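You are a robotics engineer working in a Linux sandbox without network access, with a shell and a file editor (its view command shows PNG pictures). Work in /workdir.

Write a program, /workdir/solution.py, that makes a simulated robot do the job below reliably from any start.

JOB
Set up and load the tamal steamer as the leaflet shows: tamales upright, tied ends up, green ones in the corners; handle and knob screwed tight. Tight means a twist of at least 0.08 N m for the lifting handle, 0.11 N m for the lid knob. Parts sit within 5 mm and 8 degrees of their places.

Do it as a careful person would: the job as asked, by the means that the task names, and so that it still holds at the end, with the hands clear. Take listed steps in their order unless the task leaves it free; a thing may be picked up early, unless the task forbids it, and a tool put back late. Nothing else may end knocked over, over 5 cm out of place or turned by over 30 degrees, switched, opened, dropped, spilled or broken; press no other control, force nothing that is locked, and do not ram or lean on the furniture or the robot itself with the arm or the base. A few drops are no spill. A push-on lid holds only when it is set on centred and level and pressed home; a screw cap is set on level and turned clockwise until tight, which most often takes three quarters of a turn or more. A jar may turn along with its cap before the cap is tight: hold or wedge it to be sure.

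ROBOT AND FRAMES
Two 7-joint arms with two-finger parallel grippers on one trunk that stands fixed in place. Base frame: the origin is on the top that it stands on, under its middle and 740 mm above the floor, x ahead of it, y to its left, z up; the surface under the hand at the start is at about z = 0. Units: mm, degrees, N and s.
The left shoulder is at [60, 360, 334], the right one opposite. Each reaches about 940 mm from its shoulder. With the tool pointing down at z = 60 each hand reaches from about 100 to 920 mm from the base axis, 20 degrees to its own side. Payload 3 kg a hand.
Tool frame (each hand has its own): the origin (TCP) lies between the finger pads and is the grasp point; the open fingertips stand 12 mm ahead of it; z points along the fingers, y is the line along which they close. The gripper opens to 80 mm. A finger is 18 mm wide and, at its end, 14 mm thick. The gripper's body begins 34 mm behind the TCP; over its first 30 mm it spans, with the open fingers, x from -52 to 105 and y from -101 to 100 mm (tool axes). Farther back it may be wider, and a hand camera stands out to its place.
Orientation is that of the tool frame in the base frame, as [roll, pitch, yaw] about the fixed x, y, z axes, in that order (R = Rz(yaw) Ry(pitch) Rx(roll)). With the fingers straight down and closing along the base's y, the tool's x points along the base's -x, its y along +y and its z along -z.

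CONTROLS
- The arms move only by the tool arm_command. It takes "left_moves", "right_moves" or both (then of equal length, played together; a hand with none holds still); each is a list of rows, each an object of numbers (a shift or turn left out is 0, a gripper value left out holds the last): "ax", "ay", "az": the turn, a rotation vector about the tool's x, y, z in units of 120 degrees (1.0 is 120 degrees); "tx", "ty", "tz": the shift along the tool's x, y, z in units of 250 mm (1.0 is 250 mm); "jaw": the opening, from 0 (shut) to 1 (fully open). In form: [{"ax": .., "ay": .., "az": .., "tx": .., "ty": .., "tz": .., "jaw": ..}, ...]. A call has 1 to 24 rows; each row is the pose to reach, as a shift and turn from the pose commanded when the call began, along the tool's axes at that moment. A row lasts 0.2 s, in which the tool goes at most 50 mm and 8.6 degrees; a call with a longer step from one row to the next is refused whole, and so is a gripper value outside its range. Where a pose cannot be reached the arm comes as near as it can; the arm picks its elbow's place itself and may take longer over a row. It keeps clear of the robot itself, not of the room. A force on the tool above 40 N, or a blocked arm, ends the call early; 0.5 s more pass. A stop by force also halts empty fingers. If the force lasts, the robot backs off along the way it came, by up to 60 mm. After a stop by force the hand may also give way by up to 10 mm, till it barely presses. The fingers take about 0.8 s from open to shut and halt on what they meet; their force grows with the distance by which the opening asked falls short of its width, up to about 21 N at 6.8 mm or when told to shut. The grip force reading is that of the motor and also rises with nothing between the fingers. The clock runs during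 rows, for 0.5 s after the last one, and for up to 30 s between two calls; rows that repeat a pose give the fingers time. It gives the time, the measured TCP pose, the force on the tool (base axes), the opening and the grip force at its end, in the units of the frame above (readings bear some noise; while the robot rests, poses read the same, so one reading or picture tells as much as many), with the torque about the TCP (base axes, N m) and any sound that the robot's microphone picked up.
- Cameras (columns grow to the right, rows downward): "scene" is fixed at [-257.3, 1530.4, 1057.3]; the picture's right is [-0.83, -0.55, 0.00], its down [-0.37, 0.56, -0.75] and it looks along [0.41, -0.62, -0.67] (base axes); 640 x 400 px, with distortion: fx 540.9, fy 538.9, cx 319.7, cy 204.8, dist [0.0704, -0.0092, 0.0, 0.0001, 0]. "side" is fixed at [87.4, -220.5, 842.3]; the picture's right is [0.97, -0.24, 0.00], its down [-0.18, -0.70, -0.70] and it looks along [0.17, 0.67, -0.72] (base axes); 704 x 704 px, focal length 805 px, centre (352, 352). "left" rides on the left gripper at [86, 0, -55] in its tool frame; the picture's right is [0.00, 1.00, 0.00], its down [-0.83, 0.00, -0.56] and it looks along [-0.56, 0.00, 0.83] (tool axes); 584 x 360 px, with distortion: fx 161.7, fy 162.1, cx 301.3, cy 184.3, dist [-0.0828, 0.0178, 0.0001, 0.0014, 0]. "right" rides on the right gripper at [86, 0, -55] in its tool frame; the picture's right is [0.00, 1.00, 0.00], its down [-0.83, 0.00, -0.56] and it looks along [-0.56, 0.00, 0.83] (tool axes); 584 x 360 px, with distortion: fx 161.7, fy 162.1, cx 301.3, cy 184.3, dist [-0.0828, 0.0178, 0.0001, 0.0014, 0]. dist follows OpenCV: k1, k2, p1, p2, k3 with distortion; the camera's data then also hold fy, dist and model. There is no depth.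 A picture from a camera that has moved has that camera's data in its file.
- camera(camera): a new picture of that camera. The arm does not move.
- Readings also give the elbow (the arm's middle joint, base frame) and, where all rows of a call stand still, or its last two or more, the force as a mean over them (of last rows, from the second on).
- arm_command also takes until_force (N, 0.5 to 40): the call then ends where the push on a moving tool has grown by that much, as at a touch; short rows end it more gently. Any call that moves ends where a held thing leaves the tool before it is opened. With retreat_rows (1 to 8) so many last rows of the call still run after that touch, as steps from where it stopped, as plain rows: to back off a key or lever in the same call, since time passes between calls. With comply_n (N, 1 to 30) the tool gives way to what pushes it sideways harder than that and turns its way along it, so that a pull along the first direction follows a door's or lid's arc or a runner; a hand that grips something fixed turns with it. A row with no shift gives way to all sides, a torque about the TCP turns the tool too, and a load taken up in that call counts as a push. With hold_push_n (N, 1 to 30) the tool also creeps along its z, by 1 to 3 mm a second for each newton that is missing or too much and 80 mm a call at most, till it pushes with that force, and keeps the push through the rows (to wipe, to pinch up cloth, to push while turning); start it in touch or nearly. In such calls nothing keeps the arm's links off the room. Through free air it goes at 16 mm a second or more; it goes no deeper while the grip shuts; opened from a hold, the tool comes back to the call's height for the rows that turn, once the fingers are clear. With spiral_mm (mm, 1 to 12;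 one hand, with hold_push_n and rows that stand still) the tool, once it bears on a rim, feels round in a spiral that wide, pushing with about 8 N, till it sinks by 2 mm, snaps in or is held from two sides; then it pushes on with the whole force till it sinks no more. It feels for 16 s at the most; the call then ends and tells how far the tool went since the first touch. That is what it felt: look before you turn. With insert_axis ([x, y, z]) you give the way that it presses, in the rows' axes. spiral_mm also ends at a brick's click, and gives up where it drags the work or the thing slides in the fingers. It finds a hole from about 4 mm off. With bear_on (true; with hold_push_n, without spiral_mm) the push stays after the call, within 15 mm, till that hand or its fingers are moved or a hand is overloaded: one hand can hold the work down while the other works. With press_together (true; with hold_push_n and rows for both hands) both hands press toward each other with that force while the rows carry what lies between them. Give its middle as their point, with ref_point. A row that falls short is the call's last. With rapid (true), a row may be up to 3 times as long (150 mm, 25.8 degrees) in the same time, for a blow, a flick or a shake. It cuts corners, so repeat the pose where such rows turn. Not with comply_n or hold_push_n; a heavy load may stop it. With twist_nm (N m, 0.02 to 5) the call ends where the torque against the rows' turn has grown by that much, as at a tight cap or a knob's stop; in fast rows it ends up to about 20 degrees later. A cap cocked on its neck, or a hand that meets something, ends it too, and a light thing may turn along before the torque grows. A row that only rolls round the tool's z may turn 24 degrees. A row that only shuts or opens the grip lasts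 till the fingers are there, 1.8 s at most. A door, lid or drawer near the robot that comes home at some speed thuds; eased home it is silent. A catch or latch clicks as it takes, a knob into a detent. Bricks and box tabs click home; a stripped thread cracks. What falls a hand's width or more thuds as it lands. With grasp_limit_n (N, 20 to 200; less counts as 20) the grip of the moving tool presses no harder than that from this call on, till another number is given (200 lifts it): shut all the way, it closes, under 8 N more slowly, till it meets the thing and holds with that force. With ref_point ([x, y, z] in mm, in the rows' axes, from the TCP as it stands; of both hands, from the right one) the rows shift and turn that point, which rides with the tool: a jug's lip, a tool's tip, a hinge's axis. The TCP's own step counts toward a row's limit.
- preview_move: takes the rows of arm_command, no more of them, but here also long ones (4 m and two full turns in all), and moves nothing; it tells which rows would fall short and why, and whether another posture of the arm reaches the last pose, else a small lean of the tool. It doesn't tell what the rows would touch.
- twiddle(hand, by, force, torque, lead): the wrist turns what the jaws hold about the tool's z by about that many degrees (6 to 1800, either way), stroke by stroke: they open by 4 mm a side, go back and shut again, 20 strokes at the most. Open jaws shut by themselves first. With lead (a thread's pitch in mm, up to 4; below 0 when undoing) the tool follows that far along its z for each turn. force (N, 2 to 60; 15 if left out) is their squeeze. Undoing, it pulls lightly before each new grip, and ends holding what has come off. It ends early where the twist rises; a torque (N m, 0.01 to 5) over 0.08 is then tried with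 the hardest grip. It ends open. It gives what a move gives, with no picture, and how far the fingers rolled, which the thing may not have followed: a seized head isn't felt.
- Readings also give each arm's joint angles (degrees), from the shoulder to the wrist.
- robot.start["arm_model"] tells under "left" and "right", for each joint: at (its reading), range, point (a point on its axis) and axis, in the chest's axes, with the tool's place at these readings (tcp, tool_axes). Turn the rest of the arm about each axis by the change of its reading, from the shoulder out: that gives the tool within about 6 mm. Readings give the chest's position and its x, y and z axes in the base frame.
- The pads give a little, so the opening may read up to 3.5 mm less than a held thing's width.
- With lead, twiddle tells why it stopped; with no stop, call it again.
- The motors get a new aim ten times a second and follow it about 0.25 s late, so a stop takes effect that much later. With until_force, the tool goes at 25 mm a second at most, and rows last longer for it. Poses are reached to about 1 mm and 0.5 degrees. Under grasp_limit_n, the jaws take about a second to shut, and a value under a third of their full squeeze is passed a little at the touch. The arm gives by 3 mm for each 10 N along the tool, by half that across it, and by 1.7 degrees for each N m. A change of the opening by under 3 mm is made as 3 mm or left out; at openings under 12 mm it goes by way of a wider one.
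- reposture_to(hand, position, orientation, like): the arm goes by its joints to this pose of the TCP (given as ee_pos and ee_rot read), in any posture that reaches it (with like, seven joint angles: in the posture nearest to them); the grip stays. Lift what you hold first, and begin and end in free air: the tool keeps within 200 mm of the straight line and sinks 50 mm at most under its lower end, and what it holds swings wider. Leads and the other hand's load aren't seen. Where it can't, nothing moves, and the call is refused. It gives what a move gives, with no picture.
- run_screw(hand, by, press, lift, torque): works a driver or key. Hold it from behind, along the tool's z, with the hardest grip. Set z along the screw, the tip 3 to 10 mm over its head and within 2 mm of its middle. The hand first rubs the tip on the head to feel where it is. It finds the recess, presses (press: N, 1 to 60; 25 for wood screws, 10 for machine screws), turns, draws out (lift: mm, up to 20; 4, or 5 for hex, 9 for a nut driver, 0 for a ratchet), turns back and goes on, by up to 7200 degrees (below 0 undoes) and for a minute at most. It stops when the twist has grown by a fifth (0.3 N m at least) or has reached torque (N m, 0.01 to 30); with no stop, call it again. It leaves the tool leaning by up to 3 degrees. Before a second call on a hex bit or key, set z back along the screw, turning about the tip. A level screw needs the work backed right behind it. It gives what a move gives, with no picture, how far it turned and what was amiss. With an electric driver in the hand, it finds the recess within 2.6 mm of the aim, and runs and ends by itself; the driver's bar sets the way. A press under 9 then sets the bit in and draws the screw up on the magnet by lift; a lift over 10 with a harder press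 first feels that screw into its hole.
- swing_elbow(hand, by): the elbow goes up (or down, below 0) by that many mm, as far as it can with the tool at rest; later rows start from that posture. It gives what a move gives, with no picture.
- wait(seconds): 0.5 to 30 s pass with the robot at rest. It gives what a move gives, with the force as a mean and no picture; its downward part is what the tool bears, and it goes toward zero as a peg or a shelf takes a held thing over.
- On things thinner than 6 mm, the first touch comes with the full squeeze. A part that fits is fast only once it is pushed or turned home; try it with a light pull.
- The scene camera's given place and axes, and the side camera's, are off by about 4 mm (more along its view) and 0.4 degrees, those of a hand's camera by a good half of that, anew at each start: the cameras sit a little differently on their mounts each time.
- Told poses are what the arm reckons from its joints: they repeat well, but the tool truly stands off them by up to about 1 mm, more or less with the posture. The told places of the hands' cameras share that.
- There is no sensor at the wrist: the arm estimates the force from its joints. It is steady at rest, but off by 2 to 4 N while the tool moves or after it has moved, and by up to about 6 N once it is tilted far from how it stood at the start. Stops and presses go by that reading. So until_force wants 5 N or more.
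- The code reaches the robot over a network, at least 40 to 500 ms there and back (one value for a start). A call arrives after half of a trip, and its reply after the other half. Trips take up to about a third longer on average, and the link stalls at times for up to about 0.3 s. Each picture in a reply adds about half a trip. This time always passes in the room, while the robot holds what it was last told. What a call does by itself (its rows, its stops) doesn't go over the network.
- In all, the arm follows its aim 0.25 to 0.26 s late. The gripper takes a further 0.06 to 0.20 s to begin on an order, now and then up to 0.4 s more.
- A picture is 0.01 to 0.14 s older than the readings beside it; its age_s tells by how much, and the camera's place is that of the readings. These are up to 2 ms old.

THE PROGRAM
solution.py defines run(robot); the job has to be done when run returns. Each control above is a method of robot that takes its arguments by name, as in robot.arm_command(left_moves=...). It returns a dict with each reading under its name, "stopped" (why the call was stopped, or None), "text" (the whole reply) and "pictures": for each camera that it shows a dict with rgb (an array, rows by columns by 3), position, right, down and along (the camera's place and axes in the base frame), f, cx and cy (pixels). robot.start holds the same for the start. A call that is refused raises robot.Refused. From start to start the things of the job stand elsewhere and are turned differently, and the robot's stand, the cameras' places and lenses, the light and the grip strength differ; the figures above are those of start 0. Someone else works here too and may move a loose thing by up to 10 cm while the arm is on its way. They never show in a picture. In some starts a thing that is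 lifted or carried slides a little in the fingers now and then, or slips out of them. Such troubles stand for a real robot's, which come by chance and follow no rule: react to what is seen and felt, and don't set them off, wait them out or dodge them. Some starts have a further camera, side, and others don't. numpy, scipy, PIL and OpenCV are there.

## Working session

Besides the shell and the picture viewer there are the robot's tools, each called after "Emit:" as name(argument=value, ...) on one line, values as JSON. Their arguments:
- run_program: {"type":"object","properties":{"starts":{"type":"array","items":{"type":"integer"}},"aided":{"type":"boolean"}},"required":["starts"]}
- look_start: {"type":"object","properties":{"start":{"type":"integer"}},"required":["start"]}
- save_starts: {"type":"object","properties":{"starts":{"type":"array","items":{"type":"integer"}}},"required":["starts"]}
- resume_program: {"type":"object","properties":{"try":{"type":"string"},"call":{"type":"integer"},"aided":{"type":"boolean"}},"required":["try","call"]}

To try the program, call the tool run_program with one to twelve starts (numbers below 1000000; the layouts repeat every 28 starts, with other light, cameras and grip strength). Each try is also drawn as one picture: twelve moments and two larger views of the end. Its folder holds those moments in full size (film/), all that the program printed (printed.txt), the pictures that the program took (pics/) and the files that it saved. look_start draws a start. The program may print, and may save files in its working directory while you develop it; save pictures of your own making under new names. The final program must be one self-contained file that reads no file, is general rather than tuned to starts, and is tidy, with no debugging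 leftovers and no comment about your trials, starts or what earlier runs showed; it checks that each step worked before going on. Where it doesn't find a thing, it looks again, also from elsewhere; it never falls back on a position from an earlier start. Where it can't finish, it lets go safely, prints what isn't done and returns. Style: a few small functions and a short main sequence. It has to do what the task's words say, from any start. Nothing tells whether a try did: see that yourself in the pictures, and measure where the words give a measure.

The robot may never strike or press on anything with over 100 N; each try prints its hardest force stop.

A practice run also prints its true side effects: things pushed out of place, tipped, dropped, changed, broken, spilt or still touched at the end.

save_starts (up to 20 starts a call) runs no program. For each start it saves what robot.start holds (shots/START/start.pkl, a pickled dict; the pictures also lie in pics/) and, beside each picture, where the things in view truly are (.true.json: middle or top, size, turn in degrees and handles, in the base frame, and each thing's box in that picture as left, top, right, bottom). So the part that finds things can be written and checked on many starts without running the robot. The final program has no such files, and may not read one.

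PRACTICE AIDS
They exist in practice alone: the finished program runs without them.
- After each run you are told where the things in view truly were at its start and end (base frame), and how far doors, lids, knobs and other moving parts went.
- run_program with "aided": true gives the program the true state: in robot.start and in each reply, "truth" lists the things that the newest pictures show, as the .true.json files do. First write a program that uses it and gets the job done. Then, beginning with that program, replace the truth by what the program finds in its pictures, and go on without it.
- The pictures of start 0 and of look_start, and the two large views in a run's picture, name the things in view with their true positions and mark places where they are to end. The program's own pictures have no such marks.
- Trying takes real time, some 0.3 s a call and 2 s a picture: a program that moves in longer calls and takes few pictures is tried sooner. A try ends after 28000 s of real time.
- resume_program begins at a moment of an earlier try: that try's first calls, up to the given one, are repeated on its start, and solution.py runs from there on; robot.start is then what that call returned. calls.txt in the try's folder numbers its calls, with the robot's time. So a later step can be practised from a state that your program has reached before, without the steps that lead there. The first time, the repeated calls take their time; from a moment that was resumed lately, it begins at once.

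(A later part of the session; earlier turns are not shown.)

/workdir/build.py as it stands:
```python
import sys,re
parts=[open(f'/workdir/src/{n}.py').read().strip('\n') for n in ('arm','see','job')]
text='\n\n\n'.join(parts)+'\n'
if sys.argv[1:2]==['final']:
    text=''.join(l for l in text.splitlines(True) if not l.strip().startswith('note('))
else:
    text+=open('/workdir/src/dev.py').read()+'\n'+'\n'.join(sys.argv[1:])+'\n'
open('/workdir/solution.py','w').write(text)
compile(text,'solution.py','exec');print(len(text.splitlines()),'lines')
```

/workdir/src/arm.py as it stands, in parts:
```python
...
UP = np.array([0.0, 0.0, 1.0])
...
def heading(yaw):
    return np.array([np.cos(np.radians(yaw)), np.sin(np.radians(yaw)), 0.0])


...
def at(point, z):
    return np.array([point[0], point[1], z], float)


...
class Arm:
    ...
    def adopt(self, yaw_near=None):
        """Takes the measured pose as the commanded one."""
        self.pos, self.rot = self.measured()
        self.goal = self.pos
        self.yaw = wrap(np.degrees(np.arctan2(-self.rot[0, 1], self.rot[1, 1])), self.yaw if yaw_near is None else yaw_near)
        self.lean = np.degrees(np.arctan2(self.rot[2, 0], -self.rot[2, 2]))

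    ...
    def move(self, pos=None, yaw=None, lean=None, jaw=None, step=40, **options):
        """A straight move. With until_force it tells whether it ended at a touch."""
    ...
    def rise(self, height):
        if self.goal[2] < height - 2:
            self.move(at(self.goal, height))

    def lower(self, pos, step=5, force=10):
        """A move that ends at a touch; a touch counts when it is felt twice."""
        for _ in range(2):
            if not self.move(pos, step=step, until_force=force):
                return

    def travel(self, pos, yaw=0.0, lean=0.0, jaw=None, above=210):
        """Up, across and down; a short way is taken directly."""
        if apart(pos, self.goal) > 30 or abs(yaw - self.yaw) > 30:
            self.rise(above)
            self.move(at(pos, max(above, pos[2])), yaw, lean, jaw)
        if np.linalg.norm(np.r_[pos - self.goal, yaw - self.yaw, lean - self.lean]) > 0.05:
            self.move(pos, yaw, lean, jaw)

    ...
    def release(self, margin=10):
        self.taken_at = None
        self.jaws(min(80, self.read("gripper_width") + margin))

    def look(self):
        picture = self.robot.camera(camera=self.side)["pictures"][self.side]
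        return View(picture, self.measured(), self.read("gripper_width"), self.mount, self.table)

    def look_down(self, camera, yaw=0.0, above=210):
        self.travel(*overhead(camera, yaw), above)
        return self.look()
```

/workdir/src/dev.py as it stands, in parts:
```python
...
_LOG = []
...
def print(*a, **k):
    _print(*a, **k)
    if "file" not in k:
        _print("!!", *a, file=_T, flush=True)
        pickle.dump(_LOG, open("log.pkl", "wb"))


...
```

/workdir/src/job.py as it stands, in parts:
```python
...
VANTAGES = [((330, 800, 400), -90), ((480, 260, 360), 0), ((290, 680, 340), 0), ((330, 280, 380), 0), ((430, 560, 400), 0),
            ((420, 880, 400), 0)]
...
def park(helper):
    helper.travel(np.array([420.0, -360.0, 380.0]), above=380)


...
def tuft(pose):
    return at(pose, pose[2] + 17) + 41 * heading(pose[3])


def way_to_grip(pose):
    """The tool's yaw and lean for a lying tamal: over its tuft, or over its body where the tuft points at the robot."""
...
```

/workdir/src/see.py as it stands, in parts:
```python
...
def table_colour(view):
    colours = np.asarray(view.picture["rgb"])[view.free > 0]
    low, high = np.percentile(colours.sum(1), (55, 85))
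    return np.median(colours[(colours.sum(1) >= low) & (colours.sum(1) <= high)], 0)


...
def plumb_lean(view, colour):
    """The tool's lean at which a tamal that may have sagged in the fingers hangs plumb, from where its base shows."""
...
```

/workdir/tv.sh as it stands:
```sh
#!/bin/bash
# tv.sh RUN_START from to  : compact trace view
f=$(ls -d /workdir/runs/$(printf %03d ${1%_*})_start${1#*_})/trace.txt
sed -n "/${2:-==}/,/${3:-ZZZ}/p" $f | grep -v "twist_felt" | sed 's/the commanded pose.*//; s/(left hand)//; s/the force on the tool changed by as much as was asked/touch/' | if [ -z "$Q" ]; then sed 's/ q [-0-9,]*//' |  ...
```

```bash
cd /workdir && cat runs/030_start3/printed.txt | cut -c1-250; cat runs/030_start7/printed.txt | cut -c1-250; for s in 0 6 7; do echo start $s; grep -h "pinch 1\|pinch 2" runs/029_start$s/trace.txt | tr '\n' ';' | sed 's/   # pinch//g'; echo; done; cat runs/028_start3/printed.txt | cut -c1-250
```

```text
limit 19.4 20.7/6.4,20.7/6.9 20.4/10.2,20.4/10.2 20.4/8.7,20.4/9.0 20.4/8.9,20.4/9.5
limit 19.0 20.4/8.3,20.4/8.2 20.4/8.1,20.4/7.7 20.4/8.5,20.4/9.0 20.2/8.4,20.2/8.5
limit 18.6 20.0/11.6,20.0/12.1 20.1/8.8,20.1/8.2 20.0/10.6,20.0/10.8 20.1/8.5,20.1/8.9
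limit 18.2 19.8/12.5,19.8/12.7 19.5/14.1,19.5/11.4 19.7/8.6,19.7/9.0 19.7/8.5,19.7/8.6
two 19.4 20.5/7.0,20.5/7.5 20.4/7.6,20.4/7.4 20.4/7.7,20.4/7.5 20.4/4.5,20.5/6.3
two 19.0 20.0/8.4,20.1/7.9 20.0/8.3,20.0/8.3 20.0/8.3,20.0/8.0 19.9/7.7,20.0/8.0
two 18.6 20.0/8.0,20.0/8.7 19.8/10.6,19.8/10.8 19.9/8.5,19.9/8.3 19.7/10.4,19.7/10.5
two 18.2 19.6/13.1,19.5/12.5 19.6/11.2,19.6/11.0 19.6/10.5,19.6/9.9 19.5/11.0,19.5/10.3
direct 19.4 19.8/2.6S,19.8/2.5 15.6/23.8S,19.1/0.1 19.1/0.1,19.1/0.2 19.1/0.0,19.1/0.1
direct 19.0 19.1/0.1,19.1/0.1 19.1/0.0,19.1/0.0 19.1/0.1,19.1/0.0 19.1/0.0,19.1/0.1
direct 18.6 19.1/0.0,19.1/0.0 19.1/0.0,19.1/0.2 19.1/0.0,19.1/0.1 19.1/0.1,19.1/0.0
direct 18.2 18.1/0.1,18.1/0.1 18.1/0.1,18.1/0.1 18.1/0.1,18.1/0.1 18.1/0.1,18.1/0.1
ramp 19.4 19.1/0.1,19.1/0.1 19.2/0.0,19.2/0.1 19.2/0.0,19.2/0.0 19.2/0.0,19.2/0.0
ramp 19.0 19.2/0.0,19.2/0.1 19.2/0.1,19.2/0.0 19.2/0.0,19.2/0.1 19.2/0.1,19.2/0.1
ramp 18.6 18.1/0.1,18.1/0.0 18.1/0.1,18.1/0.0 18.1/0.0,18.1/0.1 18.1/0.0,18.1/0.1
ramp 18.2 18.1/0.0,18.1/0.0 18.1/0.1,18.1/0.0 18.1/0.1,18.1/0.0 18.1/0.1,18.1/0.2
limit 19.4 20.4/9.7,20.4/8.9 19.9/3.7,19.9/3.9 19.9/4.3,19.9/4.8 19.7/7.3,19.7/7.1
limit 19.0 19.7/5.3,19.7/5.1 19.7/7.5,19.7/7.7 14.9/29.1S,19.0/0.2 19.0/0.0,19.0/0.0
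limit 18.6 19.9/0.1,19.9/0.0 19.9/0.2,19.9/0.1 18.5/0.1,18.5/0.1 20.4/0.0,20.4/0.1
limit 18.2 17.3/0.1,17.3/0.1 17.8/0.0,17.8/0.1 19.7/0.0,19.7/0.1 19.7/0.0,19.7/0.1
two 19.4 18.2/37.6,19.2/0.0 19.2/0.0,19.2/0.0 19.2/0.2,19.2/0.0 19.2/0.0,19.2/0.0
two 19.0 19.2/0.0,19.2/0.0 19.2/0.2,19.2/0.1 19.2/0.0,19.2/0.1 19.2/0.1,19.2/0.0
two 18.6 18.2/0.0,18.2/0.1 18.2/0.2,18.2/0.2 18.2/0.2,18.2/0.1 18.2/0.0,18.2/0.0
two 18.2 18.2/0.1,18.2/0.1 18.2/0.0,18.2/0.1 18.2/0.2,18.2/0.1 18.2/0.0,18.2/0.0
direct 19.4 20.4/11.2,20.4/10.8 20.4/8.9,20.4/9.0 20.2/10.8,20.2/10.3 20.4/9.5,20.2/9.0
direct 19.0 19.7/8.6,19.7/9.3 19.9/8.8,19.9/9.0 19.9/8.6,19.9/8.5 19.9/8.8,19.9/9.0
direct 18.6 19.7/8.6,19.7/9.3 19.7/9.1,19.7/8.9 19.4/10.5,19.7/8.8 19.2/16.7,19.7/6.3
direct 18.2 19.2/9.0,19.2/8.6 19.2/10.7,19.0/8.7 19.0/16.4,19.2/9.3 19.2/9.5,19.2/10.0
ramp 19.4 20.4/9.7,20.4/9.6 20.4/9.1,20.4/9.3 20.4/9.6,20.4/9.5 20.4/9.3,20.4/9.7
ramp 19.0 20.2/12.8,20.2/12.6 19.2/2.1S,19.2/2.5 18.5/7.8,18.5/8.1 19.2/2.4S,19.2/2.7
ramp 18.6 18.7/0.1,18.7/0.0 18.7/0.0,18.7/0.1 18.7/0.0,18.7/0.1 18.7/0.1,18.7/0.0
ramp 18.2 18.7/0.0,18.7/0.0 18.7/0.0,18.7/0.0 18.7/0.0,18.7/0.1 18.7/0.1,18.7/0.0
start 0
 17.11 20.1 9.1; 17.11 20.1 9.3; 17.11 20.1 10.5; 17.11 20.4 9.9; 17.11 20.4 9.7; 17.11 20.4 9.8; 17.11 20.4 9.0; 17.11 20.4 10.2; 17.11 20.4 9.6; 18.51 21.8 10.6; 18.51 21.8 10.1;
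start 6
 18.2 19.7 12.8; 18.2 20.2 15.4; 18.2 19.9 13.1; 18.2 19.9 15.8; 18.2 19.7 13.5; 18.2 19.7 13.1; 18.2 19.4 12.1; 18.2 19.7 12.5; 19.6 21.8 16.1; 19.6 21.6 12.2; 19.6 22.1 16.4; 19.6 21.6 12.1; 19.6 21.8 16.7; 19.6 21.6 16.1;
start 7
 18.2 19.7 15.5; 18.2 19.7 10.1; 18.2 19.2 8.9; 18.2 19.2 9.6; 18.2 19.7 12.7; 18.2 19.2 6.0; 18.2 18.0 0.0; 16.4 16.3 1.6; 14.6 15.1 8.9; 18.2 18.0 0.0; 16.4 16.3 1.3; 14.6 15.4 4.8; 18.2 18.5 0.0; 16.4 16.6 0.1;
banana-leaf tamal ask 17.2 19.0 11.2 []
{'name': 'banana-leaf tamal', 'centre': [405.0, 163.0, 55.0], 'size': [36.0, 29.0, 98.0], 'yaw': -87.0, 'tilt': 75, 'foot_top_z': [28.0, 81.0]} 18.9 11.6
banana-leaf tamal ask 16 17.5 13.8 []
{'name': 'banana-leaf tamal', 'centre': [405.0, 232.0, 67.0], 'size': [36.0, 29.0, 98.0], 'yaw': -94.0, 'tilt': 90, 'foot_top_z': [52.0, 82.0]} 17.4 13.3
banana-leaf tamal ask 14.5 16.1 11.8 []
{'name': 'banana-leaf tamal', 'centre': [407.0, 304.0, 67.0], 'size': [36.0, 29.0, 98.0], 'yaw': -90.0, 'tilt': 90, 'foot_top_z': [53.0, 82.0]} 16.1 12.5
banana-leaf tamal ask 12 12.7 8.2 []
{'name': 'banana-leaf tamal', 'centre': [413.0, 369.0, 46.0], 'size': [36.0, 29.0, 98.0], 'yaw': -96.0, 'tilt': 65, 'foot_top_z': [12.0, 80.0]} 12.7 4.6
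corn-husk tamal ask 18.2 21.4 22.1 []
{'name': 'corn-husk tamal', 'centre': [267.0, 162.0, 67.0], 'size': [36.0, 29.0, 98.0], 'yaw': -94.0, 'tilt': 90, 'foot_top_z': [52.0, 81.0]} 21.3 22.6
corn-husk tamal ask 17 21.8 38.2 []
{'name': 'corn-husk tamal', 'centre': [270.0, 237.0, 67.0], 'size': [36.0, 29.0, 98.0], 'yaw': -91.0, 'tilt': 90, 'foot_top_z': [52.0, 82.0]} 21.8 37.7
corn-husk tamal ask 15.5 21.9 37.8 []
{'name': 'corn-husk tamal', 'centre': [272.0, 304.0, 68.0], 'size': [36.0, 29.0, 98.0], 'yaw': -94.0, 'tilt': 90, 'foot_top_z': [53.0, 82.0]} 21.9 38.4
```

```bash
cd /workdir && ./tv.sh 29_7 "== a green" | sed 's/stops so far.*at [0-9]* N//' | grep -v "^   look" | grep "pinch\|!!\|==\|stopped\|plumb\|release\|close\|stand" | grep -v "stand_up<" | cut -c1-170 | tail -50
```

```text
479 l lower<pinch n5 486.3,167.8,90.7 y-87 l30 F 0.4,0.7,1.6 T 0.04 w 37.7 0.0
481 l jaws<pinch n1 486.3,167.9,90.3 y-87 l30 F 0.5,0.7,1.5 T 0.03 w 19.2 6.0
   # pinch 18.2 19.2 6.0
496 l jaws<release n1 253.5,505.9,115.8 y1 l30 F 0.3,0.1,2.0 T 0.01 w 29.3 0.1
== a green tamal {'colour': 'green', 'cell': (45.5, -45.5), 'axis': 0}
   # close [352.24, 378.68, 13.79, -0.37]
516 l lower<pinch n5 392.9,378.3,31.4 y-0 l30 F 0.3,0.3,1.5 T 0.0 w 37.9 0.1
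517 l jaws<pinch n1 393.0,378.6,31.3 y-0 l30 F -0.8,-0.2,1.5 T -0.04 w 14.9 26.0 stopped in row 1 : the held thing left the tool; 
!! Trouble with a green tamal: it slipped out of the fingers.
518 l jaws<release n1 393.0,378.6,31.2 y-0 l30 F -0.8,0.0,1.6 T -0.03 w 25.2 0.0
   # close None
!! Trouble with a green tamal: it was lost from sight.
536 l jaws<release n1 392.1,379.4,90.6 y-0 l30 F 0.2,-0.3,0.7 T -0.05 w 70.1 0.1
   # close [350.02, 378.55, 14.0, 0.96]
556 l lower<pinch n5 390.9,379.7,31.1 y1 l30 F 1.1,0.9,1.7 T 0.11 w 37.9 0.1
557 l jaws<pinch n1 390.7,379.6,30.9 y1 l30 F 1.1,0.9,1.6 T 0.07 w 18.0 0.0
   # pinch 18.2 18.0 0.0
558 l jaws<pinch n1 390.7,379.6,30.8 y1 l30 F 1.1,1.1,1.6 T 0.09 w 36.0 0.0
559 l jaws<pinch n1 390.7,379.6,30.8 y1 l30 F 1.1,1.2,1.5 T 0.08 w 16.3 1.6
   # pinch 16.4 16.3 1.6
561 l jaws<pinch n1 390.7,379.5,30.7 y1 l30 F 1.1,1.1,1.5 T 0.1 w 36.5 0.1
562 l jaws<pinch n1 390.6,379.5,30.7 y1 l30 F 0.8,1.0,1.7 T 0.1 w 15.1 8.9
   # pinch 14.6 15.1 8.9
563 l jaws<pinch n1 390.6,379.5,30.7 y1 l30 F 1.1,1.1,1.6 T 0.11 w 36.2 0.1
!! Trouble with a green tamal: the grip missed.
564 l jaws<release n1 390.6,379.5,30.6 y1 l30 F 1.1,1.1,1.5 T 0.11 w 46.3 0.0
   # close [350.64, 379.39, 14.0, 1.78]
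583 l lower<pinch n5 391.8,381.1,30.6 y2 l30 F -0.3,0.8,1.9 T 0.03 w 37.9 0.0
584 l jaws<pinch n1 391.7,381.0,30.5 y2 l30 F 0.0,0.7,2.1 T 0.04 w 18.0 0.0
   # pinch 18.2 18.0 0.0
585 l jaws<pinch n1 391.7,381.0,30.4 y2 l30 F -0.1,0.7,2.2 T 0.02 w 36.0 0.0
586 l jaws<pinch n1 391.7,381.0,30.4 y2 l30 F 0.0,0.9,2.2 T 0.03 w 16.3 1.3
   # pinch 16.4 16.3 1.3
588 l jaws<pinch n1 391.7,381.0,30.4 y2 l30 F -0.1,0.8,2.2 T 0.05 w 36.2 0.1
589 l jaws<pinch n1 391.7,380.9,30.4 y2 l30 F 0.0,0.6,2.2 T 0.02 w 15.4 4.8
   # pinch 14.6 15.4 4.8
   # plumb -60 -59.0
601 l jaws<release n1 488.0,170.1,90.0 y-87 l-59 F -0.1,1.3,1.8 T -0.03 w 35.3 0.1
   # standing [485.97, 168.61, 0.0, 90.0]
609 l lower<pinch n5 485.6,168.4,90.2 y-87 l30 F -0.5,1.9,1.9 T -0.05 w 38.4 0.0
610 l jaws<pinch n1 485.7,168.4,90.2 y-87 l30 F 0.1,2.0,1.1 T -0.13 w 18.5 0.0
   # pinch 18.2 18.5 0.0
611 l jaws<pinch n1 485.6,168.4,90.2 y-87 l30 F 0.0,2.0,1.0 T -0.15 w 36.5 0.1
612 l jaws<pinch n1 485.6,168.4,90.2 y-87 l30 F 0.1,2.1,1.2 T -0.15 w 16.6 0.1
   # pinch 16.4 16.6 0.1
614 l jaws<pinch n1 485.6,168.4,90.1 y-87 l30 F 0.0,2.0,1.0 T -0.15 w 36.5 0.0
616 l jaws<pinch n1 485.6,168.3,90.2 y-87 l30 F 0.0,2.1,0.8 T -0.18 w 12.5 43.1 stopped in row 1 : the held thing left the tool; 
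!! Trouble with a green tamal: it slipped out of the fingers.
616 l jaws<release n1 485.5,168.4,89.9 y-87 l30 F 0.0,2.0,1.0 T -0.16 w 22.8 0.0
!! Not done: a green tamal, a corn tamal, a corn tamal, a corn tamal, a corn tamal, the lid, the knob, tightening the knob
```

```bash
cd /workdir && cat > exp/e4.py <<'EOF'
def _run(robot):
    arm = Arm(robot, "left"); park(Arm(robot, "right"))
    arm.look_down(*VANTAGES[1])
    G = sorted([t for t in _LOG[-1]['truth'] if 'banana' in t['name']], key=lambda t: t['centre'][1])
    C = sorted([t for t in _LOG[-1]['truth'] if 'corn' in t['name']], key=lambda t: t['centre'][1])
    last = [0]
    def rd(r):
        dt, last[0] = r['clock'] - last[0], r['clock']
        return '%.1f/%.1f%s(%.1f)' % (r['left_gripper_width'], r['left_grip_force'], 'S' if r['stopped'] else '', dt)
    def close(mode, ask):
        if mode == 'pure': return robot.arm_command(left_moves=[{'jaw': ask / 80}])
        if mode == 'move': return robot.arm_command(left_moves=[{'jaw': ask / 80, 'tz': -1.5 / 250}, {'tz': 0}, {'tz': 0}, {'tz': 0}])
        if mode == 'short': return robot.arm_command(left_moves=[{'tz': -1.5 / 250}, {'jaw': ask / 80, 'tz': 0}])
    def series(label, mode, ask, n):
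        o = []
        for k in range(n):
            rd(robot.arm_command(left_moves=[{'jaw': 36 / 80}]))
            o.append(rd(close(mode, ask)))
        print(label, mode, ask, *o, 'then', rd(robot.wait(seconds=1)))
        robot.arm_command(left_moves=[{'jaw': 38 / 80}])
    print('strength', rd(close('pure', 0)))
    for mode in ('pure', 'move', 'short'):
        series('air', mode, 18.2, 8)
    def goto(t):
        pose = np.array([*t['centre'][:2], 14, t['yaw'] + 90])
        yaw, lean = way_to_grip(pose)
        arm.travel(tuft(pose) + 22 * UP, yaw, lean, jaw=38, above=120)
        arm.lower(tuft(pose))
    for t, (mode, ask) in zip(G, (('move', 19.2), ('move', 18.6), ('short', 19.2), ('short', 18.6))):
        goto(t)
        series('green', mode, ask, 8)
    goto(C[0])
    for mode in ('pure', 'move', 'short'):
        for ask in (21.0, 19.6):
            series('corn', mode, ask, 6)
    arm.rise(150)
EOF
python3 build.py "$(cat exp/e4.py)"
```

```text
1073 lines
```

Emit:
run_program(starts=[7], aided=true)

```text
start 7: the program ran to its end; ended at 326 s after 235 calls; force stops 0; side effects: ts leaf0 broken; ts leaf1 broken; ts leaf2 broken; ts leaf3 broken; picture: runs/031_start7/film.png
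truly, at the start (base frame, mm): tamal steamer pot middle [299.0, 551.0, 49.0], turned -89.0 degrees; steaming rack middle [199.0, 957.0, 25.0], turned -116.0 degrees; silver divider middle [340.0, 734.0, 33.0], turned 0.0 degrees; red divider middle [340.0, 802.0, 33.0], turned 0.0 degrees; silver divider middle [340.0, 700.0, 33.0], turned 0.0 degrees; red divider middle [340.0, 768.0, 33.0], turned 0.0 degrees; banana-leaf tamal middle [353.0, 377.0, 28.0], turned -91.0 degrees; banana-leaf tamal middle [356.0, 312.0, 28.0], turned -86.0 degrees; banana-leaf tamal middle [358.0, 239.0, 28.0], turned -89.0 degrees; banana-leaf tamal middle [361.0, 174.0, 28.0], turned -84.0 degrees; corn-husk tamal middle [218.0, 377.0, 28.0], turned -85.0 degrees; corn-husk tamal middle [221.0, 303.0, 28.0], turned -90.0 degrees; corn-husk tamal middle [223.0, 236.0, 28.0], turned -87.0 degrees; corn-husk tamal middle [226.0, 162.0, 28.0], turned -92.0 degrees; domed steamer lid middle [523.0, 943.0, 34.0], turned -71.0 degrees; lifting handle middle [195.0, 780.0, 39.0], turned -90.0 degrees
truly, at the end (base frame, mm): tamal steamer pot middle [299.0, 551.0, 49.0], turned -89.0 degrees; steaming rack middle [199.0, 957.0, 25.0], turned -116.0 degrees; silver divider middle [340.0, 734.0, 33.0], turned 0.0 degrees; red divider middle [340.0, 802.0, 33.0], turned 0.0 degrees; silver divider middle [340.0, 700.0, 33.0], turned 0.0 degrees; red divider middle [340.0, 768.0, 33.0], turned 0.0 degrees; banana-leaf tamal middle [349.0, 378.0, 28.0], turned -92.0 degrees; banana-leaf tamal middle [355.0, 312.0, 28.0], turned -87.0 degrees; banana-leaf tamal middle [359.0, 240.0, 28.0], turned -90.0 degrees; banana-leaf tamal middle [360.0, 173.0, 28.0], turned -84.0 degrees; corn-husk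 tamal middle [218.0, 377.0, 28.0], turned -85.0 degrees; corn-husk tamal middle [221.0, 303.0, 28.0], turned -90.0 degrees; corn-husk tamal middle [223.0, 236.0, 28.0], turned -87.0 degrees; corn-husk tamal middle [211.0, 160.0, 28.0], turned -89.0 degrees; domed steamer lid middle [523.0, 943.0, 34.0], turned -71.0 degrees; lifting handle middle [195.0, 780.0, 39.0], turned -90.0 degrees
strength 0.0/34.0(12.2)
air pure 18.2 18.0/0.1(1.1) 18.0/0.0(1.1) 18.0/0.1(1.2) 18.0/0.0(1.1) 18.0/0.1(1.1) 18.0/0.0(1.4) 18.0/0.0(1.1) 18.0/0.0(1.3) then 18.0/0.1(1.7)
air move 18.2 18.0/0.1(1.5) 18.0/0.0(1.5) 18.0/0.0(1.6) 18.0/0.1(1.5) 18.0/0.1(1.5) 18.0/0.0(1.5) 18.0/0.0(1.5) 18.0/0.1(1.5) then 18.0/0.0(1.8)
air short 18.2 18.0/0.1(1.6) 18.0/0.0(1.7) 18.0/0.0(1.6) 18.0/0.1(1.6) 18.0/0.0(1.6) 18.0/0.1(1.6) 18.0/0.0(1.6) 18.0/0.1(1.6) then 18.0/0.0(1.8)
green move 19.2 20.4/6.3(2.0) 19.9/8.4(1.5) 19.9/8.2(1.5) 15.4/26.9S(1.8) 19.0/0.1(1.5) 19.0/0.0(1.5) 19.0/0.0(1.8) 19.0/0.1(1.5) then 19.0/0.0(1.7)
green move 18.6 19.9/9.0(2.0) 18.2/0.1S(2.0) 18.2/0.0(1.5) 18.2/0.1(1.5) 18.2/0.0(1.5) 18.2/0.1(1.5) 18.2/0.0(1.5) 18.2/0.1(1.5) then 18.2/0.0(1.7)
green short 19.2 19.0/41.8(1.6) 19.4/0.1(1.7) 19.4/0.0(1.6) 19.4/0.1(1.6) 19.4/0.0(1.7) 19.4/0.2(1.6) 19.4/0.1(1.6) 19.4/0.0(1.7) then 19.4/0.0(1.7)
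green short 18.6 19.4/12.8(1.1) 19.4/10.7(1.6) 19.4/10.8(1.6) 19.7/9.6(1.6) 19.7/12.9(1.1) 19.7/5.2(1.6) 19.2/9.1(1.7) 18.7/2.5S(1.7) then 18.7/1.9(1.7)
corn pure 21.0 21.6/4.4(1.1) 21.6/4.4(1.2) 21.6/3.5(1.1) 21.6/4.4(1.1) 21.6/3.7(1.1) 21.6/4.8(1.1) then 21.6/4.1(1.7)
corn pure 19.6 21.6/17.7(1.3) 21.6/17.6(1.3) 21.6/17.9(1.3) 21.6/17.7(1.3) 21.6/17.5(1.3) 21.6/17.4(1.1) then 21.6/18.1(1.7)
corn move 21.0 21.6/4.1(1.5) 21.6/4.9(1.6) 21.6/4.8(1.5) 21.6/4.2(1.5) 21.8/4.3(1.5) 21.8/4.3(1.5) then 21.8/4.4(1.7)
corn move 19.6 21.4/17.0(1.5) 21.4/15.9(1.5) 21.4/16.6(1.5) 21.4/12.6(1.5) 21.4/16.4(1.5) 21.4/12.7(1.5) then 21.4/12.7(1.7)
corn short 21.0 20.9/41.5S(1.9) 21.8/4.1(1.6) 21.8/5.2(1.6) 21.8/4.3(1.7) 21.8/4.7(1.6) 21.8/3.9(1.6) then 21.8/4.2(1.7)
corn short 19.6 21.4/16.2(1.6) 21.4/16.2(1.6) 21.6/12.8(1.6) 21.4/16.3(1.7) 21.4/12.8(1.8) 21.4/13.8(1.6) then 21.4/13.4(1.7)
```

```bash
cd /workdir && cat > exp/e5.py <<'EOF'
def _run(robot):
    arm = Arm(robot, "left"); park(Arm(robot, "right"))
    arm.look_down(*VANTAGES[1])
    G = sorted([t for t in _LOG[-1]['truth'] if 'banana' in t['name']], key=lambda t: t['centre'][1])
    C = sorted([t for t in _LOG[-1]['truth'] if 'corn' in t['name']], key=lambda t: t['centre'][1])
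    last = [0]
    def rd(r):
        dt, last[0] = r['clock'] - last[0], r['clock']
        return '%.1f/%.0f%s(%.1f)' % (r['left_gripper_width'], r['left_grip_force'], 'S' if r['stopped'] else '', dt)
    def J(v, **k): return robot.arm_command(left_moves=[{'jaw': v / 80}], **k)
    def goto(t):
        pose = np.array([*t['centre'][:2], 14, t['yaw'] + 90])
        yaw, lean = way_to_grip(pose)
        arm.travel(tuft(pose) + 22 * UP, yaw, 0, jaw=38, above=120)
        arm.lower(tuft(pose))
    goto(C[1])
    f = open('out.txt', 'w')
    print(robot.preview_move(left_moves=[{'tz': 0}])['text'][:300], file=f)
    for ask in (21.2, 20.6, 20.0, 19.2):
        o = []
        for k in range(30):
            rd(J(36))
            r = J(ask)
            o.append(rd(r))
            if r['stopped'] or r['left_grip_force'] > 28:
                o.append('[' + ' '.join(rd(robot.wait(seconds=0.5)) for _ in range(2)) + ']')
        print(ask, *o, file=f, flush=True)
    J(38)
    arm.rise(150)
EOF
python3 build.py "$(cat exp/e5.py)"
```

```text
1066 lines
```

Emit:
run_program(starts=[7], aided=true)

```text
start 7: the program crashed; ended at 13 s after 5 calls; force stops 0; side effects: none; picture: runs/032_start7/film.png
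truly, at the start (base frame, mm): tamal steamer pot middle [299.0, 551.0, 49.0], turned -89.0 degrees; steaming rack middle [199.0, 957.0, 25.0], turned -116.0 degrees; silver divider middle [340.0, 734.0, 33.0], turned 0.0 degrees; red divider middle [340.0, 802.0, 33.0], turned 0.0 degrees; silver divider middle [340.0, 700.0, 33.0], turned 0.0 degrees; red divider middle [340.0, 768.0, 33.0], turned 0.0 degrees; banana-leaf tamal middle [353.0, 377.0, 28.0], turned -91.0 degrees; banana-leaf tamal middle [356.0, 312.0, 28.0], turned -86.0 degrees; banana-leaf tamal middle [358.0, 239.0, 28.0], turned -89.0 degrees; banana-leaf tamal middle [361.0, 174.0, 28.0], turned -84.0 degrees; corn-husk tamal middle [218.0, 377.0, 28.0], turned -85.0 degrees; corn-husk tamal middle [221.0, 303.0, 28.0], turned -90.0 degrees; corn-husk tamal middle [223.0, 236.0, 28.0], turned -87.0 degrees; corn-husk tamal middle [226.0, 162.0, 28.0], turned -92.0 degrees; domed steamer lid middle [523.0, 943.0, 34.0], turned -71.0 degrees; lifting handle middle [195.0, 780.0, 39.0], turned -90.0 degrees
truly, at the end (base frame, mm): tamal steamer pot middle [299.0, 551.0, 49.0], turned -89.0 degrees; steaming rack middle [199.0, 957.0, 25.0], turned -116.0 degrees; silver divider middle [340.0, 734.0, 33.0], turned 0.0 degrees; red divider middle [340.0, 802.0, 33.0], turned 0.0 degrees; silver divider middle [340.0, 700.0, 33.0], turned 0.0 degrees; red divider middle [340.0, 768.0, 33.0], turned 0.0 degrees; banana-leaf tamal middle [353.0, 377.0, 28.0], turned -91.0 degrees; banana-leaf tamal middle [356.0, 312.0, 28.0], turned -86.0 degrees; banana-leaf tamal middle [358.0, 239.0, 28.0], turned -89.0 degrees; banana-leaf tamal middle [361.0, 174.0, 28.0], turned -84.0 degrees; corn-husk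 tamal middle [218.0, 377.0, 28.0], turned -85.0 degrees; corn-husk tamal middle [221.0, 303.0, 28.0], turned -90.0 degrees; corn-husk tamal middle [223.0, 236.0, 28.0], turned -87.0 degrees; corn-husk tamal middle [226.0, 162.0, 28.0], turned -92.0 degrees; domed steamer lid middle [523.0, 943.0, 34.0], turned -71.0 degrees; lifting handle middle [195.0, 780.0, 39.0], turned -90.0 degrees
Traceback (most recent call last):
  File "solution.py", line 1031, in run
    _run(robot)
    ~~~~^^^^^^^
  File "solution.py", line 1053, in _run
    goto(C[1])
    ~~~~^^^^^^
  File "solution.py", line 1051, in goto
    arm.travel(tuft(pose) + 22 * UP, yaw, 0, jaw=38, above=120)
    ~~~~~~~~~~^^^^^^^^^^^^^^^^^^^^^^^^^^^^^^^^^^^^^^^^^^^^^^^^^
  File "solution.py", line 161, in travel
    self.move(at(pos, max(above, pos[2])), yaw, lean, jaw)
    ~~~~~~~~~^^^^^^^^^^^^^^^^^^^^^^^^^^^^^^^^^^^^^^^^^^^^^
  File "solution.py", line 144, in move
    self.arrive(part[-1])
    ~~~~~~~~~~~^^^^^^^^^^
  File "solution.py", line 125, in arrive
    raise Trouble("the arm fell short of a pose")
<run_path>.Trouble: the arm fell short of a pose
```

```bash
cd /workdir && cat runs/032_start7/out.txt
```

```text
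cat: runs/032_start7/out.txt: No such file or directory
```

```bash
cd /workdir && sed -i 's/yaw, 0, jaw=38/yaw, lean, jaw=38/; s/goto(C\[1\])/goto(C[0])/' exp/e5.py && python3 build.py "$(cat exp/e5.py)"
```

```text
1066 lines
```

Emit:
run_program(starts=[7], aided=true)

```text
start 7: the program ran to its end; ended at 309 s after 250 calls; force stops 0; side effects: none; picture: runs/033_start7/film.png
truly, at the start (base frame, mm): tamal steamer pot middle [299.0, 551.0, 49.0], turned -89.0 degrees; steaming rack middle [199.0, 957.0, 25.0], turned -116.0 degrees; silver divider middle [340.0, 734.0, 33.0], turned 0.0 degrees; red divider middle [340.0, 802.0, 33.0], turned 0.0 degrees; silver divider middle [340.0, 700.0, 33.0], turned 0.0 degrees; red divider middle [340.0, 768.0, 33.0], turned 0.0 degrees; banana-leaf tamal middle [353.0, 377.0, 28.0], turned -91.0 degrees; banana-leaf tamal middle [356.0, 312.0, 28.0], turned -86.0 degrees; banana-leaf tamal middle [358.0, 239.0, 28.0], turned -89.0 degrees; banana-leaf tamal middle [361.0, 174.0, 28.0], turned -84.0 degrees; corn-husk tamal middle [218.0, 377.0, 28.0], turned -85.0 degrees; corn-husk tamal middle [221.0, 303.0, 28.0], turned -90.0 degrees; corn-husk tamal middle [223.0, 236.0, 28.0], turned -87.0 degrees; corn-husk tamal middle [226.0, 162.0, 28.0], turned -92.0 degrees; domed steamer lid middle [523.0, 943.0, 34.0], turned -71.0 degrees; lifting handle middle [195.0, 780.0, 39.0], turned -90.0 degrees
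truly, at the end (base frame, mm): tamal steamer pot middle [299.0, 551.0, 49.0], turned -89.0 degrees; steaming rack middle [199.0, 957.0, 25.0], turned -116.0 degrees; silver divider middle [340.0, 734.0, 33.0], turned 0.0 degrees; red divider middle [340.0, 802.0, 33.0], turned 0.0 degrees; silver divider middle [340.0, 700.0, 33.0], turned 0.0 degrees; red divider middle [340.0, 768.0, 33.0], turned 0.0 degrees; banana-leaf tamal middle [353.0, 377.0, 28.0], turned -91.0 degrees; banana-leaf tamal middle [356.0, 312.0, 28.0], turned -86.0 degrees; banana-leaf tamal middle [358.0, 239.0, 28.0], turned -89.0 degrees; banana-leaf tamal middle [361.0, 174.0, 28.0], turned -84.0 degrees; corn-husk tamal middle [218.0, 377.0, 28.0], turned -85.0 degrees; corn-husk tamal middle [221.0, 303.0, 28.0], turned -90.0 degrees; corn-husk tamal middle [223.0, 236.0, 28.0], turned -87.0 degrees; corn-husk tamal middle [227.0, 161.0, 28.0], turned -91.0 degrees; domed steamer lid middle [523.0, 943.0, 34.0], turned -71.0 degrees; lifting handle middle [195.0, 780.0, 39.0], turned -90.0 degrees
```

```bash
cd /workdir && cat runs/033_start7/out.txt
```

```text
every row is in reach
21.2 21.8/5(1.8) 21.6/4(1.1) 21.6/4(1.1) 21.6/4(1.1) 21.6/4(1.2) 21.8/4(1.1) 21.8/4(1.3) 21.8/5(1.1) 21.8/4(1.5) 21.8/4(1.1) 21.8/4(1.1) 21.8/5(1.2) 21.8/4(1.1) 21.6/4(1.3) 21.8/5(1.2) 21.8/4(1.1) 21.8/4(1.3) 21.8/4(1.3) 21.8/4(1.1) 21.8/4(1.3) 21.8/5(1.1) 21.8/4(1.1) 21.8/5(1.1) 21.8/5(1.3) 21.8/5(1.2) 21.8/4(1.1) 21.8/4(1.1) 21.8/5(1.1) 21.8/5(1.1) 21.8/4(1.3)
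20.6 21.8/18(1.6) 21.8/13(1.3) 21.8/13(1.1) 21.8/13(1.4) 21.8/13(1.3) 21.8/13(1.3) 21.8/14(1.4) 21.8/13(1.3) 21.8/14(1.2) 21.8/13(1.1) 21.8/14(1.1) 21.8/13(1.8) 21.8/9(1.8) 21.8/9(1.8) 21.8/9(1.7) 21.8/9(1.7) 21.8/8(1.8) 21.6/18(1.1) 21.8/13(1.1) 21.8/13(1.3) 21.8/14(1.2) 21.8/13(1.1) 21.8/13(1.5) 21.8/13(1.3) 21.8/13(1.1) 21.8/14(1.1) 21.8/13(1.3) 21.8/13(1.1) 21.6/18(1.1) 21.6/9(1.8)
20.0 21.6/13(1.1) 21.6/13(1.1) 21.6/13(1.1) 21.6/12(1.1) 21.6/13(1.1) 21.6/13(1.3) 21.6/13(1.1) 21.6/8(1.2) 21.6/13(1.1) 21.6/13(1.3) 21.6/14(1.1) 21.6/13(1.1) 21.6/13(1.1) 21.6/13(1.2) 21.6/13(1.1) 21.6/13(1.1) 21.6/13(1.1) 21.6/13(1.1) 21.6/14(1.3) 21.6/13(1.1) 21.6/13(1.1) 21.6/14(1.3) 21.6/14(1.3) 21.6/14(1.2) 21.6/13(1.1) 21.4/8(1.3) 21.6/13(1.5) 21.6/13(1.1) 21.6/13(1.1) 21.6/13(1.1)
19.2 21.6/18(1.3) 21.6/18(1.3) 21.6/18(1.3) 21.6/18(1.3) 21.6/17(1.3) 21.6/17(1.1) 21.6/17(1.6) 21.6/18(1.1) 21.6/18(1.3) 21.6/17(1.3) 21.4/16(1.6) 21.6/18(1.3) 21.6/18(1.3) 21.6/18(1.4) 21.6/18(1.1) 21.6/18(1.3) 21.6/18(1.8) 21.6/18(1.3) 21.6/18(1.5) 21.6/17(1.3) 21.6/17(1.1) 21.6/18(1.3) 21.6/18(1.1) 21.6/17(1.3) 21.6/18(1.1) 21.6/18(1.1) 21.4/17(1.1) 21.6/17(1.1) 21.6/21(1.7) 21.6/17(1.3)
```

```bash
cd /workdir && cat > exp/e6.py <<'EOF'
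def _run(robot):
    arm = Arm(robot, "left"); park(Arm(robot, "right"))
    arm.look_down(*VANTAGES[1])
    G = sorted([t for t in _LOG[-1]['truth'] if 'banana' in t['name']], key=lambda t: t['centre'][1])
    C = sorted([t for t in _LOG[-1]['truth'] if 'corn' in t['name']], key=lambda t: t['centre'][1])
    last = [0]
    def rd(r):
        dt, last[0] = r['clock'] - last[0], r['clock']
        return '%.1f/%.1f%s(%.1f)' % (r['left_gripper_width'], r['left_grip_force'], 'S' if r['stopped'] else '', dt)
    def J(v, **k): return robot.arm_command(left_moves=[{'jaw': v / 80}], **k)
    def goto(t, back=0, lean0=None, jaw=38):
        pose = np.array([*t['centre'][:2], 14, t['yaw'] + 90])
        yaw, lean = way_to_grip(pose)
        p = tuft(pose) - back * heading(pose[3])
        arm.travel(p + 32 * UP, yaw, lean if lean0 is None else lean0, jaw=jaw, above=120)
        arm.lower(p)
    def series(label, asks, op=36):
        o = []
        for a in asks:
            o.append('%s: %s %s' % (a, rd(J(a)), rd(robot.wait(seconds=0.5)))); rd(J(op))
        print(label, *o, sep=' | ')
    goto(G[0], 50, 30, 52)
    series('body', (36, 35, 34, 33, 32, 31), 50)
    arm.look()
    goto(G[0])
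    series('tuft after body', (21, 20.3, 19.6, 18.9, 18.2))
    goto(G[1]); series('G1', (17.4, 17.0))
    goto(G[2]); series('G2', (17.4, 17.0, 16.5))
    goto(C[0], jaw=30)
    for kw in (dict(by=-6, force=6, lead=-1), dict(by=6, force=6), dict(by=-6, force=6, lead=-1)):
        try:
            r = robot.twiddle(hand='left', **kw)
            print(kw, rd(r), r['left_ee_pos'], r['left_ee_rot'], [l for l in r['text'].split('\n') if not l.startswith(('left', 'right', 'chest', 'clock'))])
            print(rd(robot.wait(seconds=1)), rd(robot.arm_command(left_moves=[{'tz': -0.004}, {'tz': 0}])))
        except Exception as e:
            print(e)
        J(30)
    arm.adopt()
    arm.rise(150)
    arm.look_down(at(G[1]['centre'], 200))
EOF
python3 build.py "$(cat exp/e6.py)"
```

```text
1077 lines
```

Emit:
run_program(starts=[7], aided=true)

```text
start 7: the program crashed; ended at 135 s after 85 calls; force stops 0; side effects: ts leaf1 broken; ts leaf2 broken; ts leaf3 broken; picture: runs/034_start7/film.png
truly, at the start (base frame, mm): tamal steamer pot middle [299.0, 551.0, 49.0], turned -89.0 degrees; steaming rack middle [199.0, 957.0, 25.0], turned -116.0 degrees; silver divider middle [340.0, 734.0, 33.0], turned 0.0 degrees; red divider middle [340.0, 802.0, 33.0], turned 0.0 degrees; silver divider middle [340.0, 700.0, 33.0], turned 0.0 degrees; red divider middle [340.0, 768.0, 33.0], turned 0.0 degrees; banana-leaf tamal middle [353.0, 377.0, 28.0], turned -91.0 degrees; banana-leaf tamal middle [356.0, 312.0, 28.0], turned -86.0 degrees; banana-leaf tamal middle [358.0, 239.0, 28.0], turned -89.0 degrees; banana-leaf tamal middle [361.0, 174.0, 28.0], turned -84.0 degrees; corn-husk tamal middle [218.0, 377.0, 28.0], turned -85.0 degrees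; corn-husk tamal middle [221.0, 303.0, 28.0], turned -90.0 degrees; corn-husk tamal middle [223.0, 236.0, 28.0], turned -87.0 degrees; corn-husk tamal middle [226.0, 162.0, 28.0], turned -92.0 degrees; domed steamer lid middle [523.0, 943.0, 34.0], turned -71.0 degrees; lifting handle middle [195.0, 780.0, 39.0], turned -90.0 degrees
truly, at the end (base frame, mm): tamal steamer pot middle [299.0, 551.0, 49.0], turned -89.0 degrees; steaming rack middle [199.0, 957.0, 25.0], turned -116.0 degrees; silver divider middle [340.0, 734.0, 33.0], turned 0.0 degrees; red divider middle [340.0, 802.0, 33.0], turned 0.0 degrees; silver divider middle [340.0, 700.0, 33.0], turned 0.0 degrees; red divider middle [340.0, 768.0, 33.0], turned 0.0 degrees; banana-leaf tamal middle [353.0, 377.0, 28.0], turned -91.0 degrees; banana-leaf tamal middle [355.0, 312.0, 28.0], turned -87.0 degrees; banana-leaf tamal middle [358.0, 238.0, 28.0], turned -89.0 degrees; banana-leaf tamal middle [361.0, 174.0, 28.0], turned -84.0 degrees; corn-husk tamal middle [218.0, 377.0, 28.0], turned -85.0 degrees; corn-husk tamal middle [221.0, 303.0, 28.0], turned -90.0 degrees; corn-husk tamal middle [223.0, 236.0, 28.0], turned -87.0 degrees; corn-husk tamal middle [226.0, 159.0, 28.0], turned -87.0 degrees; domed steamer lid middle [523.0, 943.0, 34.0], turned -71.0 degrees; lifting handle middle [195.0, 780.0, 39.0], turned -90.0 degrees
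body | 36: 36.0/0.1(16.9) 36.0/0.6(1.2) | 35: 34.6/0.0(1.8) 34.6/0.1(1.2) | 34: 33.6/0.0(1.3) 33.6/0.2(1.2) | 33: 32.6/0.5(1.1) 32.6/0.2(1.2) | 32: 32.2/1.5(1.1) 32.2/1.8(1.2) | 31: 30.7/8.0S(1.2) 30.7/7.7(1.2)
tuft after body | 21: 20.6/0.0(7.3) 20.6/0.1(1.2) | 20.3: 20.6/0.1(1.1) 20.6/0.0(1.2) | 19.6: 19.7/0.2(5.7) 19.7/0.4(1.2) | 18.9: 18.7/8.9S(1.4) 18.7/7.8(1.2) | 18.2: 18.7/8.1(1.3) 18.7/8.7(1.2)
G1 | 17.4: 18.7/12.2(7.6) 18.7/11.7(1.3) | 17.0: 18.5/9.9(1.8) 18.5/9.7(1.2)
G2 | 17.4: 18.2/7.8(7.7) 18.5/8.3(1.2) | 17.0: 18.2/9.4(1.8) 18.2/8.7(1.2) | 16.5: 17.8/12.7(1.8) 17.8/13.1(1.3)
{'by': -6, 'force': 6, 'lead': -1} 34.8/0.0(11.8) [267.1, 160.8, 31.5] [176.5, -30.0, -175.1] ['fingers rolled: -6.0', 'strokes: 1']
34.8/0.0(1.7) 34.8/0.1(1.1)
{'by': 6, 'force': 6} 34.6/0.0(6.4) [267.2, 160.6, 30.8] [179.9, -29.9, 178.2] ['fingers rolled: 6.0', 'strokes: 1']
34.6/0.0(1.8) 34.6/0.1(1.1)
{'by': -6, 'force': 6, 'lead': -1} 34.8/0.0(6.1) [267.4, 160.7, 31.2] [176.7, -29.9, -175.1] ['fingers rolled: -6.0', 'strokes: 1']
34.8/0.1(1.7) 34.8/0.1(1.1)
Traceback (most recent call last):
  File "solution.py", line 1031, in run
    _run(robot)
    ~~~~^^^^^^^
  File "solution.py", line 1076, in _run
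    arm.rise(150)
    ~~~~~~~~^^^^^
  File "solution.py", line 149, in rise
    self.move(at(self.goal, height))
    ~~~~~~~~~^^^^^^^^^^^^^^^^^^^^^^^
  File "solution.py", line 144, in move
    self.arrive(part[-1])
    ~~~~~~~~~~~^^^^^^^^^^
  File "solution.py", line 125, in arrive
    raise Trouble("the arm fell short of a pose")
<run_path>.Trouble: the arm fell short of a pose
```

```bash
cd /workdir && grep -h "jaws<grip" runs/*/trace.txt /dev/null -H | awk '{for(i=1;i<=NF;i++) if($i=="w") print $1, $(i+2)}' | sed 's/.*start\([0-9]*\).* /\1 /' | sort -n | awk '{s[$1]+=$2;n[$1]++} END{for(k in s) printf "%s:%.0f ", k, s[k]/n[k]; print ""}'
cat > exp/e7.py <<'EOF'
def _run(robot):
    arm = Arm(robot, "left"); park(Arm(robot, "right"))
    arm.table = table_colour(arm.look_down((330, 800, 400), -90))
    arm.look_down(*VANTAGES[1])
    G = sorted([t for t in _LOG[-1]['truth'] if 'banana' in t['name']], key=lambda t: t['centre'][1])
    last = [0]
    def rd(r):
        dt, last[0] = r['clock'] - last[0], r['clock']
        return '%.1f/%.1f%s' % (r['left_gripper_width'], r['left_grip_force'], 'S' if r['stopped'] else '')
    def J(v, **k): return robot.arm_command(left_moves=[{'jaw': v / 80}], **k)
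    for op in (28, 28.35):
        o = []
        for ask in np.arange(21.8, 20.5, -0.2):
            J(op); o.append('%.1f:%.1f' % (ask, J(ask)['left_gripper_width']))
        print('air', op, *o)
    def stairs():
        w, o = 22.4, []
        for k in range(10):
            J(w + 6 + 0.25 * (k % 3))
            r = J(w - 0.55); o.append('%.2f:%s' % (w - .55, rd(r))); w = r['left_gripper_width']
            if r['left_grip_force'] > 3.5: break
        print(' stairs', *o)
    def state():
        v = arm.look()
        t = min([t for t in _LOG[-1]['truth'] if 'banana' in t['name']], key=lambda t: np.linalg.norm(np.array(t['centre']) - arm.goal))
        return v, '%s tilt %s z %s %s' % (np.round(np.array(t['centre']) - arm.goal, 0), t.get('tilt'), t.get('foot_top_z'), rd(arm.reply))
    for n, t in enumerate(G[:3]):
        try:
            pose = np.array([*t['centre'][:2], 14, t['yaw'] + 90])
            yaw, lean = way_to_grip(pose)
            arm.travel(tuft(pose) + 22 * UP, yaw, lean, jaw=38, above=170)
            arm.lower(tuft(pose))
            stairs()
            arm.move(at(arm.goal, 135), step=10)
            v, s = state(); p = plumb_lean(v, green)
            print(' lifted', s, p)
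            spot = np.array([540 + 0 * n, 130 + 60 * n, 0])
            arm.move(at(spot, 135), -90)
            arm.move(lean=max(p, -62))
            v, s = state(); p = plumb_lean(v, green)
            print(' turned', s, p)
            arm.move(lean=max(p, -62))
            arm.lower(at(spot, 88), 2, 6)
            print(' down', arm.goal, state()[1])
            arm.release(20); arm.rise(170)
        except Trouble as e:
            print(e, rd(arm.reply)); arm.release(20); arm.rise(170)
EOF
python3 build.py "$(cat exp/e7.py)"
```

```text
0:21 3:38 6:41 7:44 
1084 lines
```

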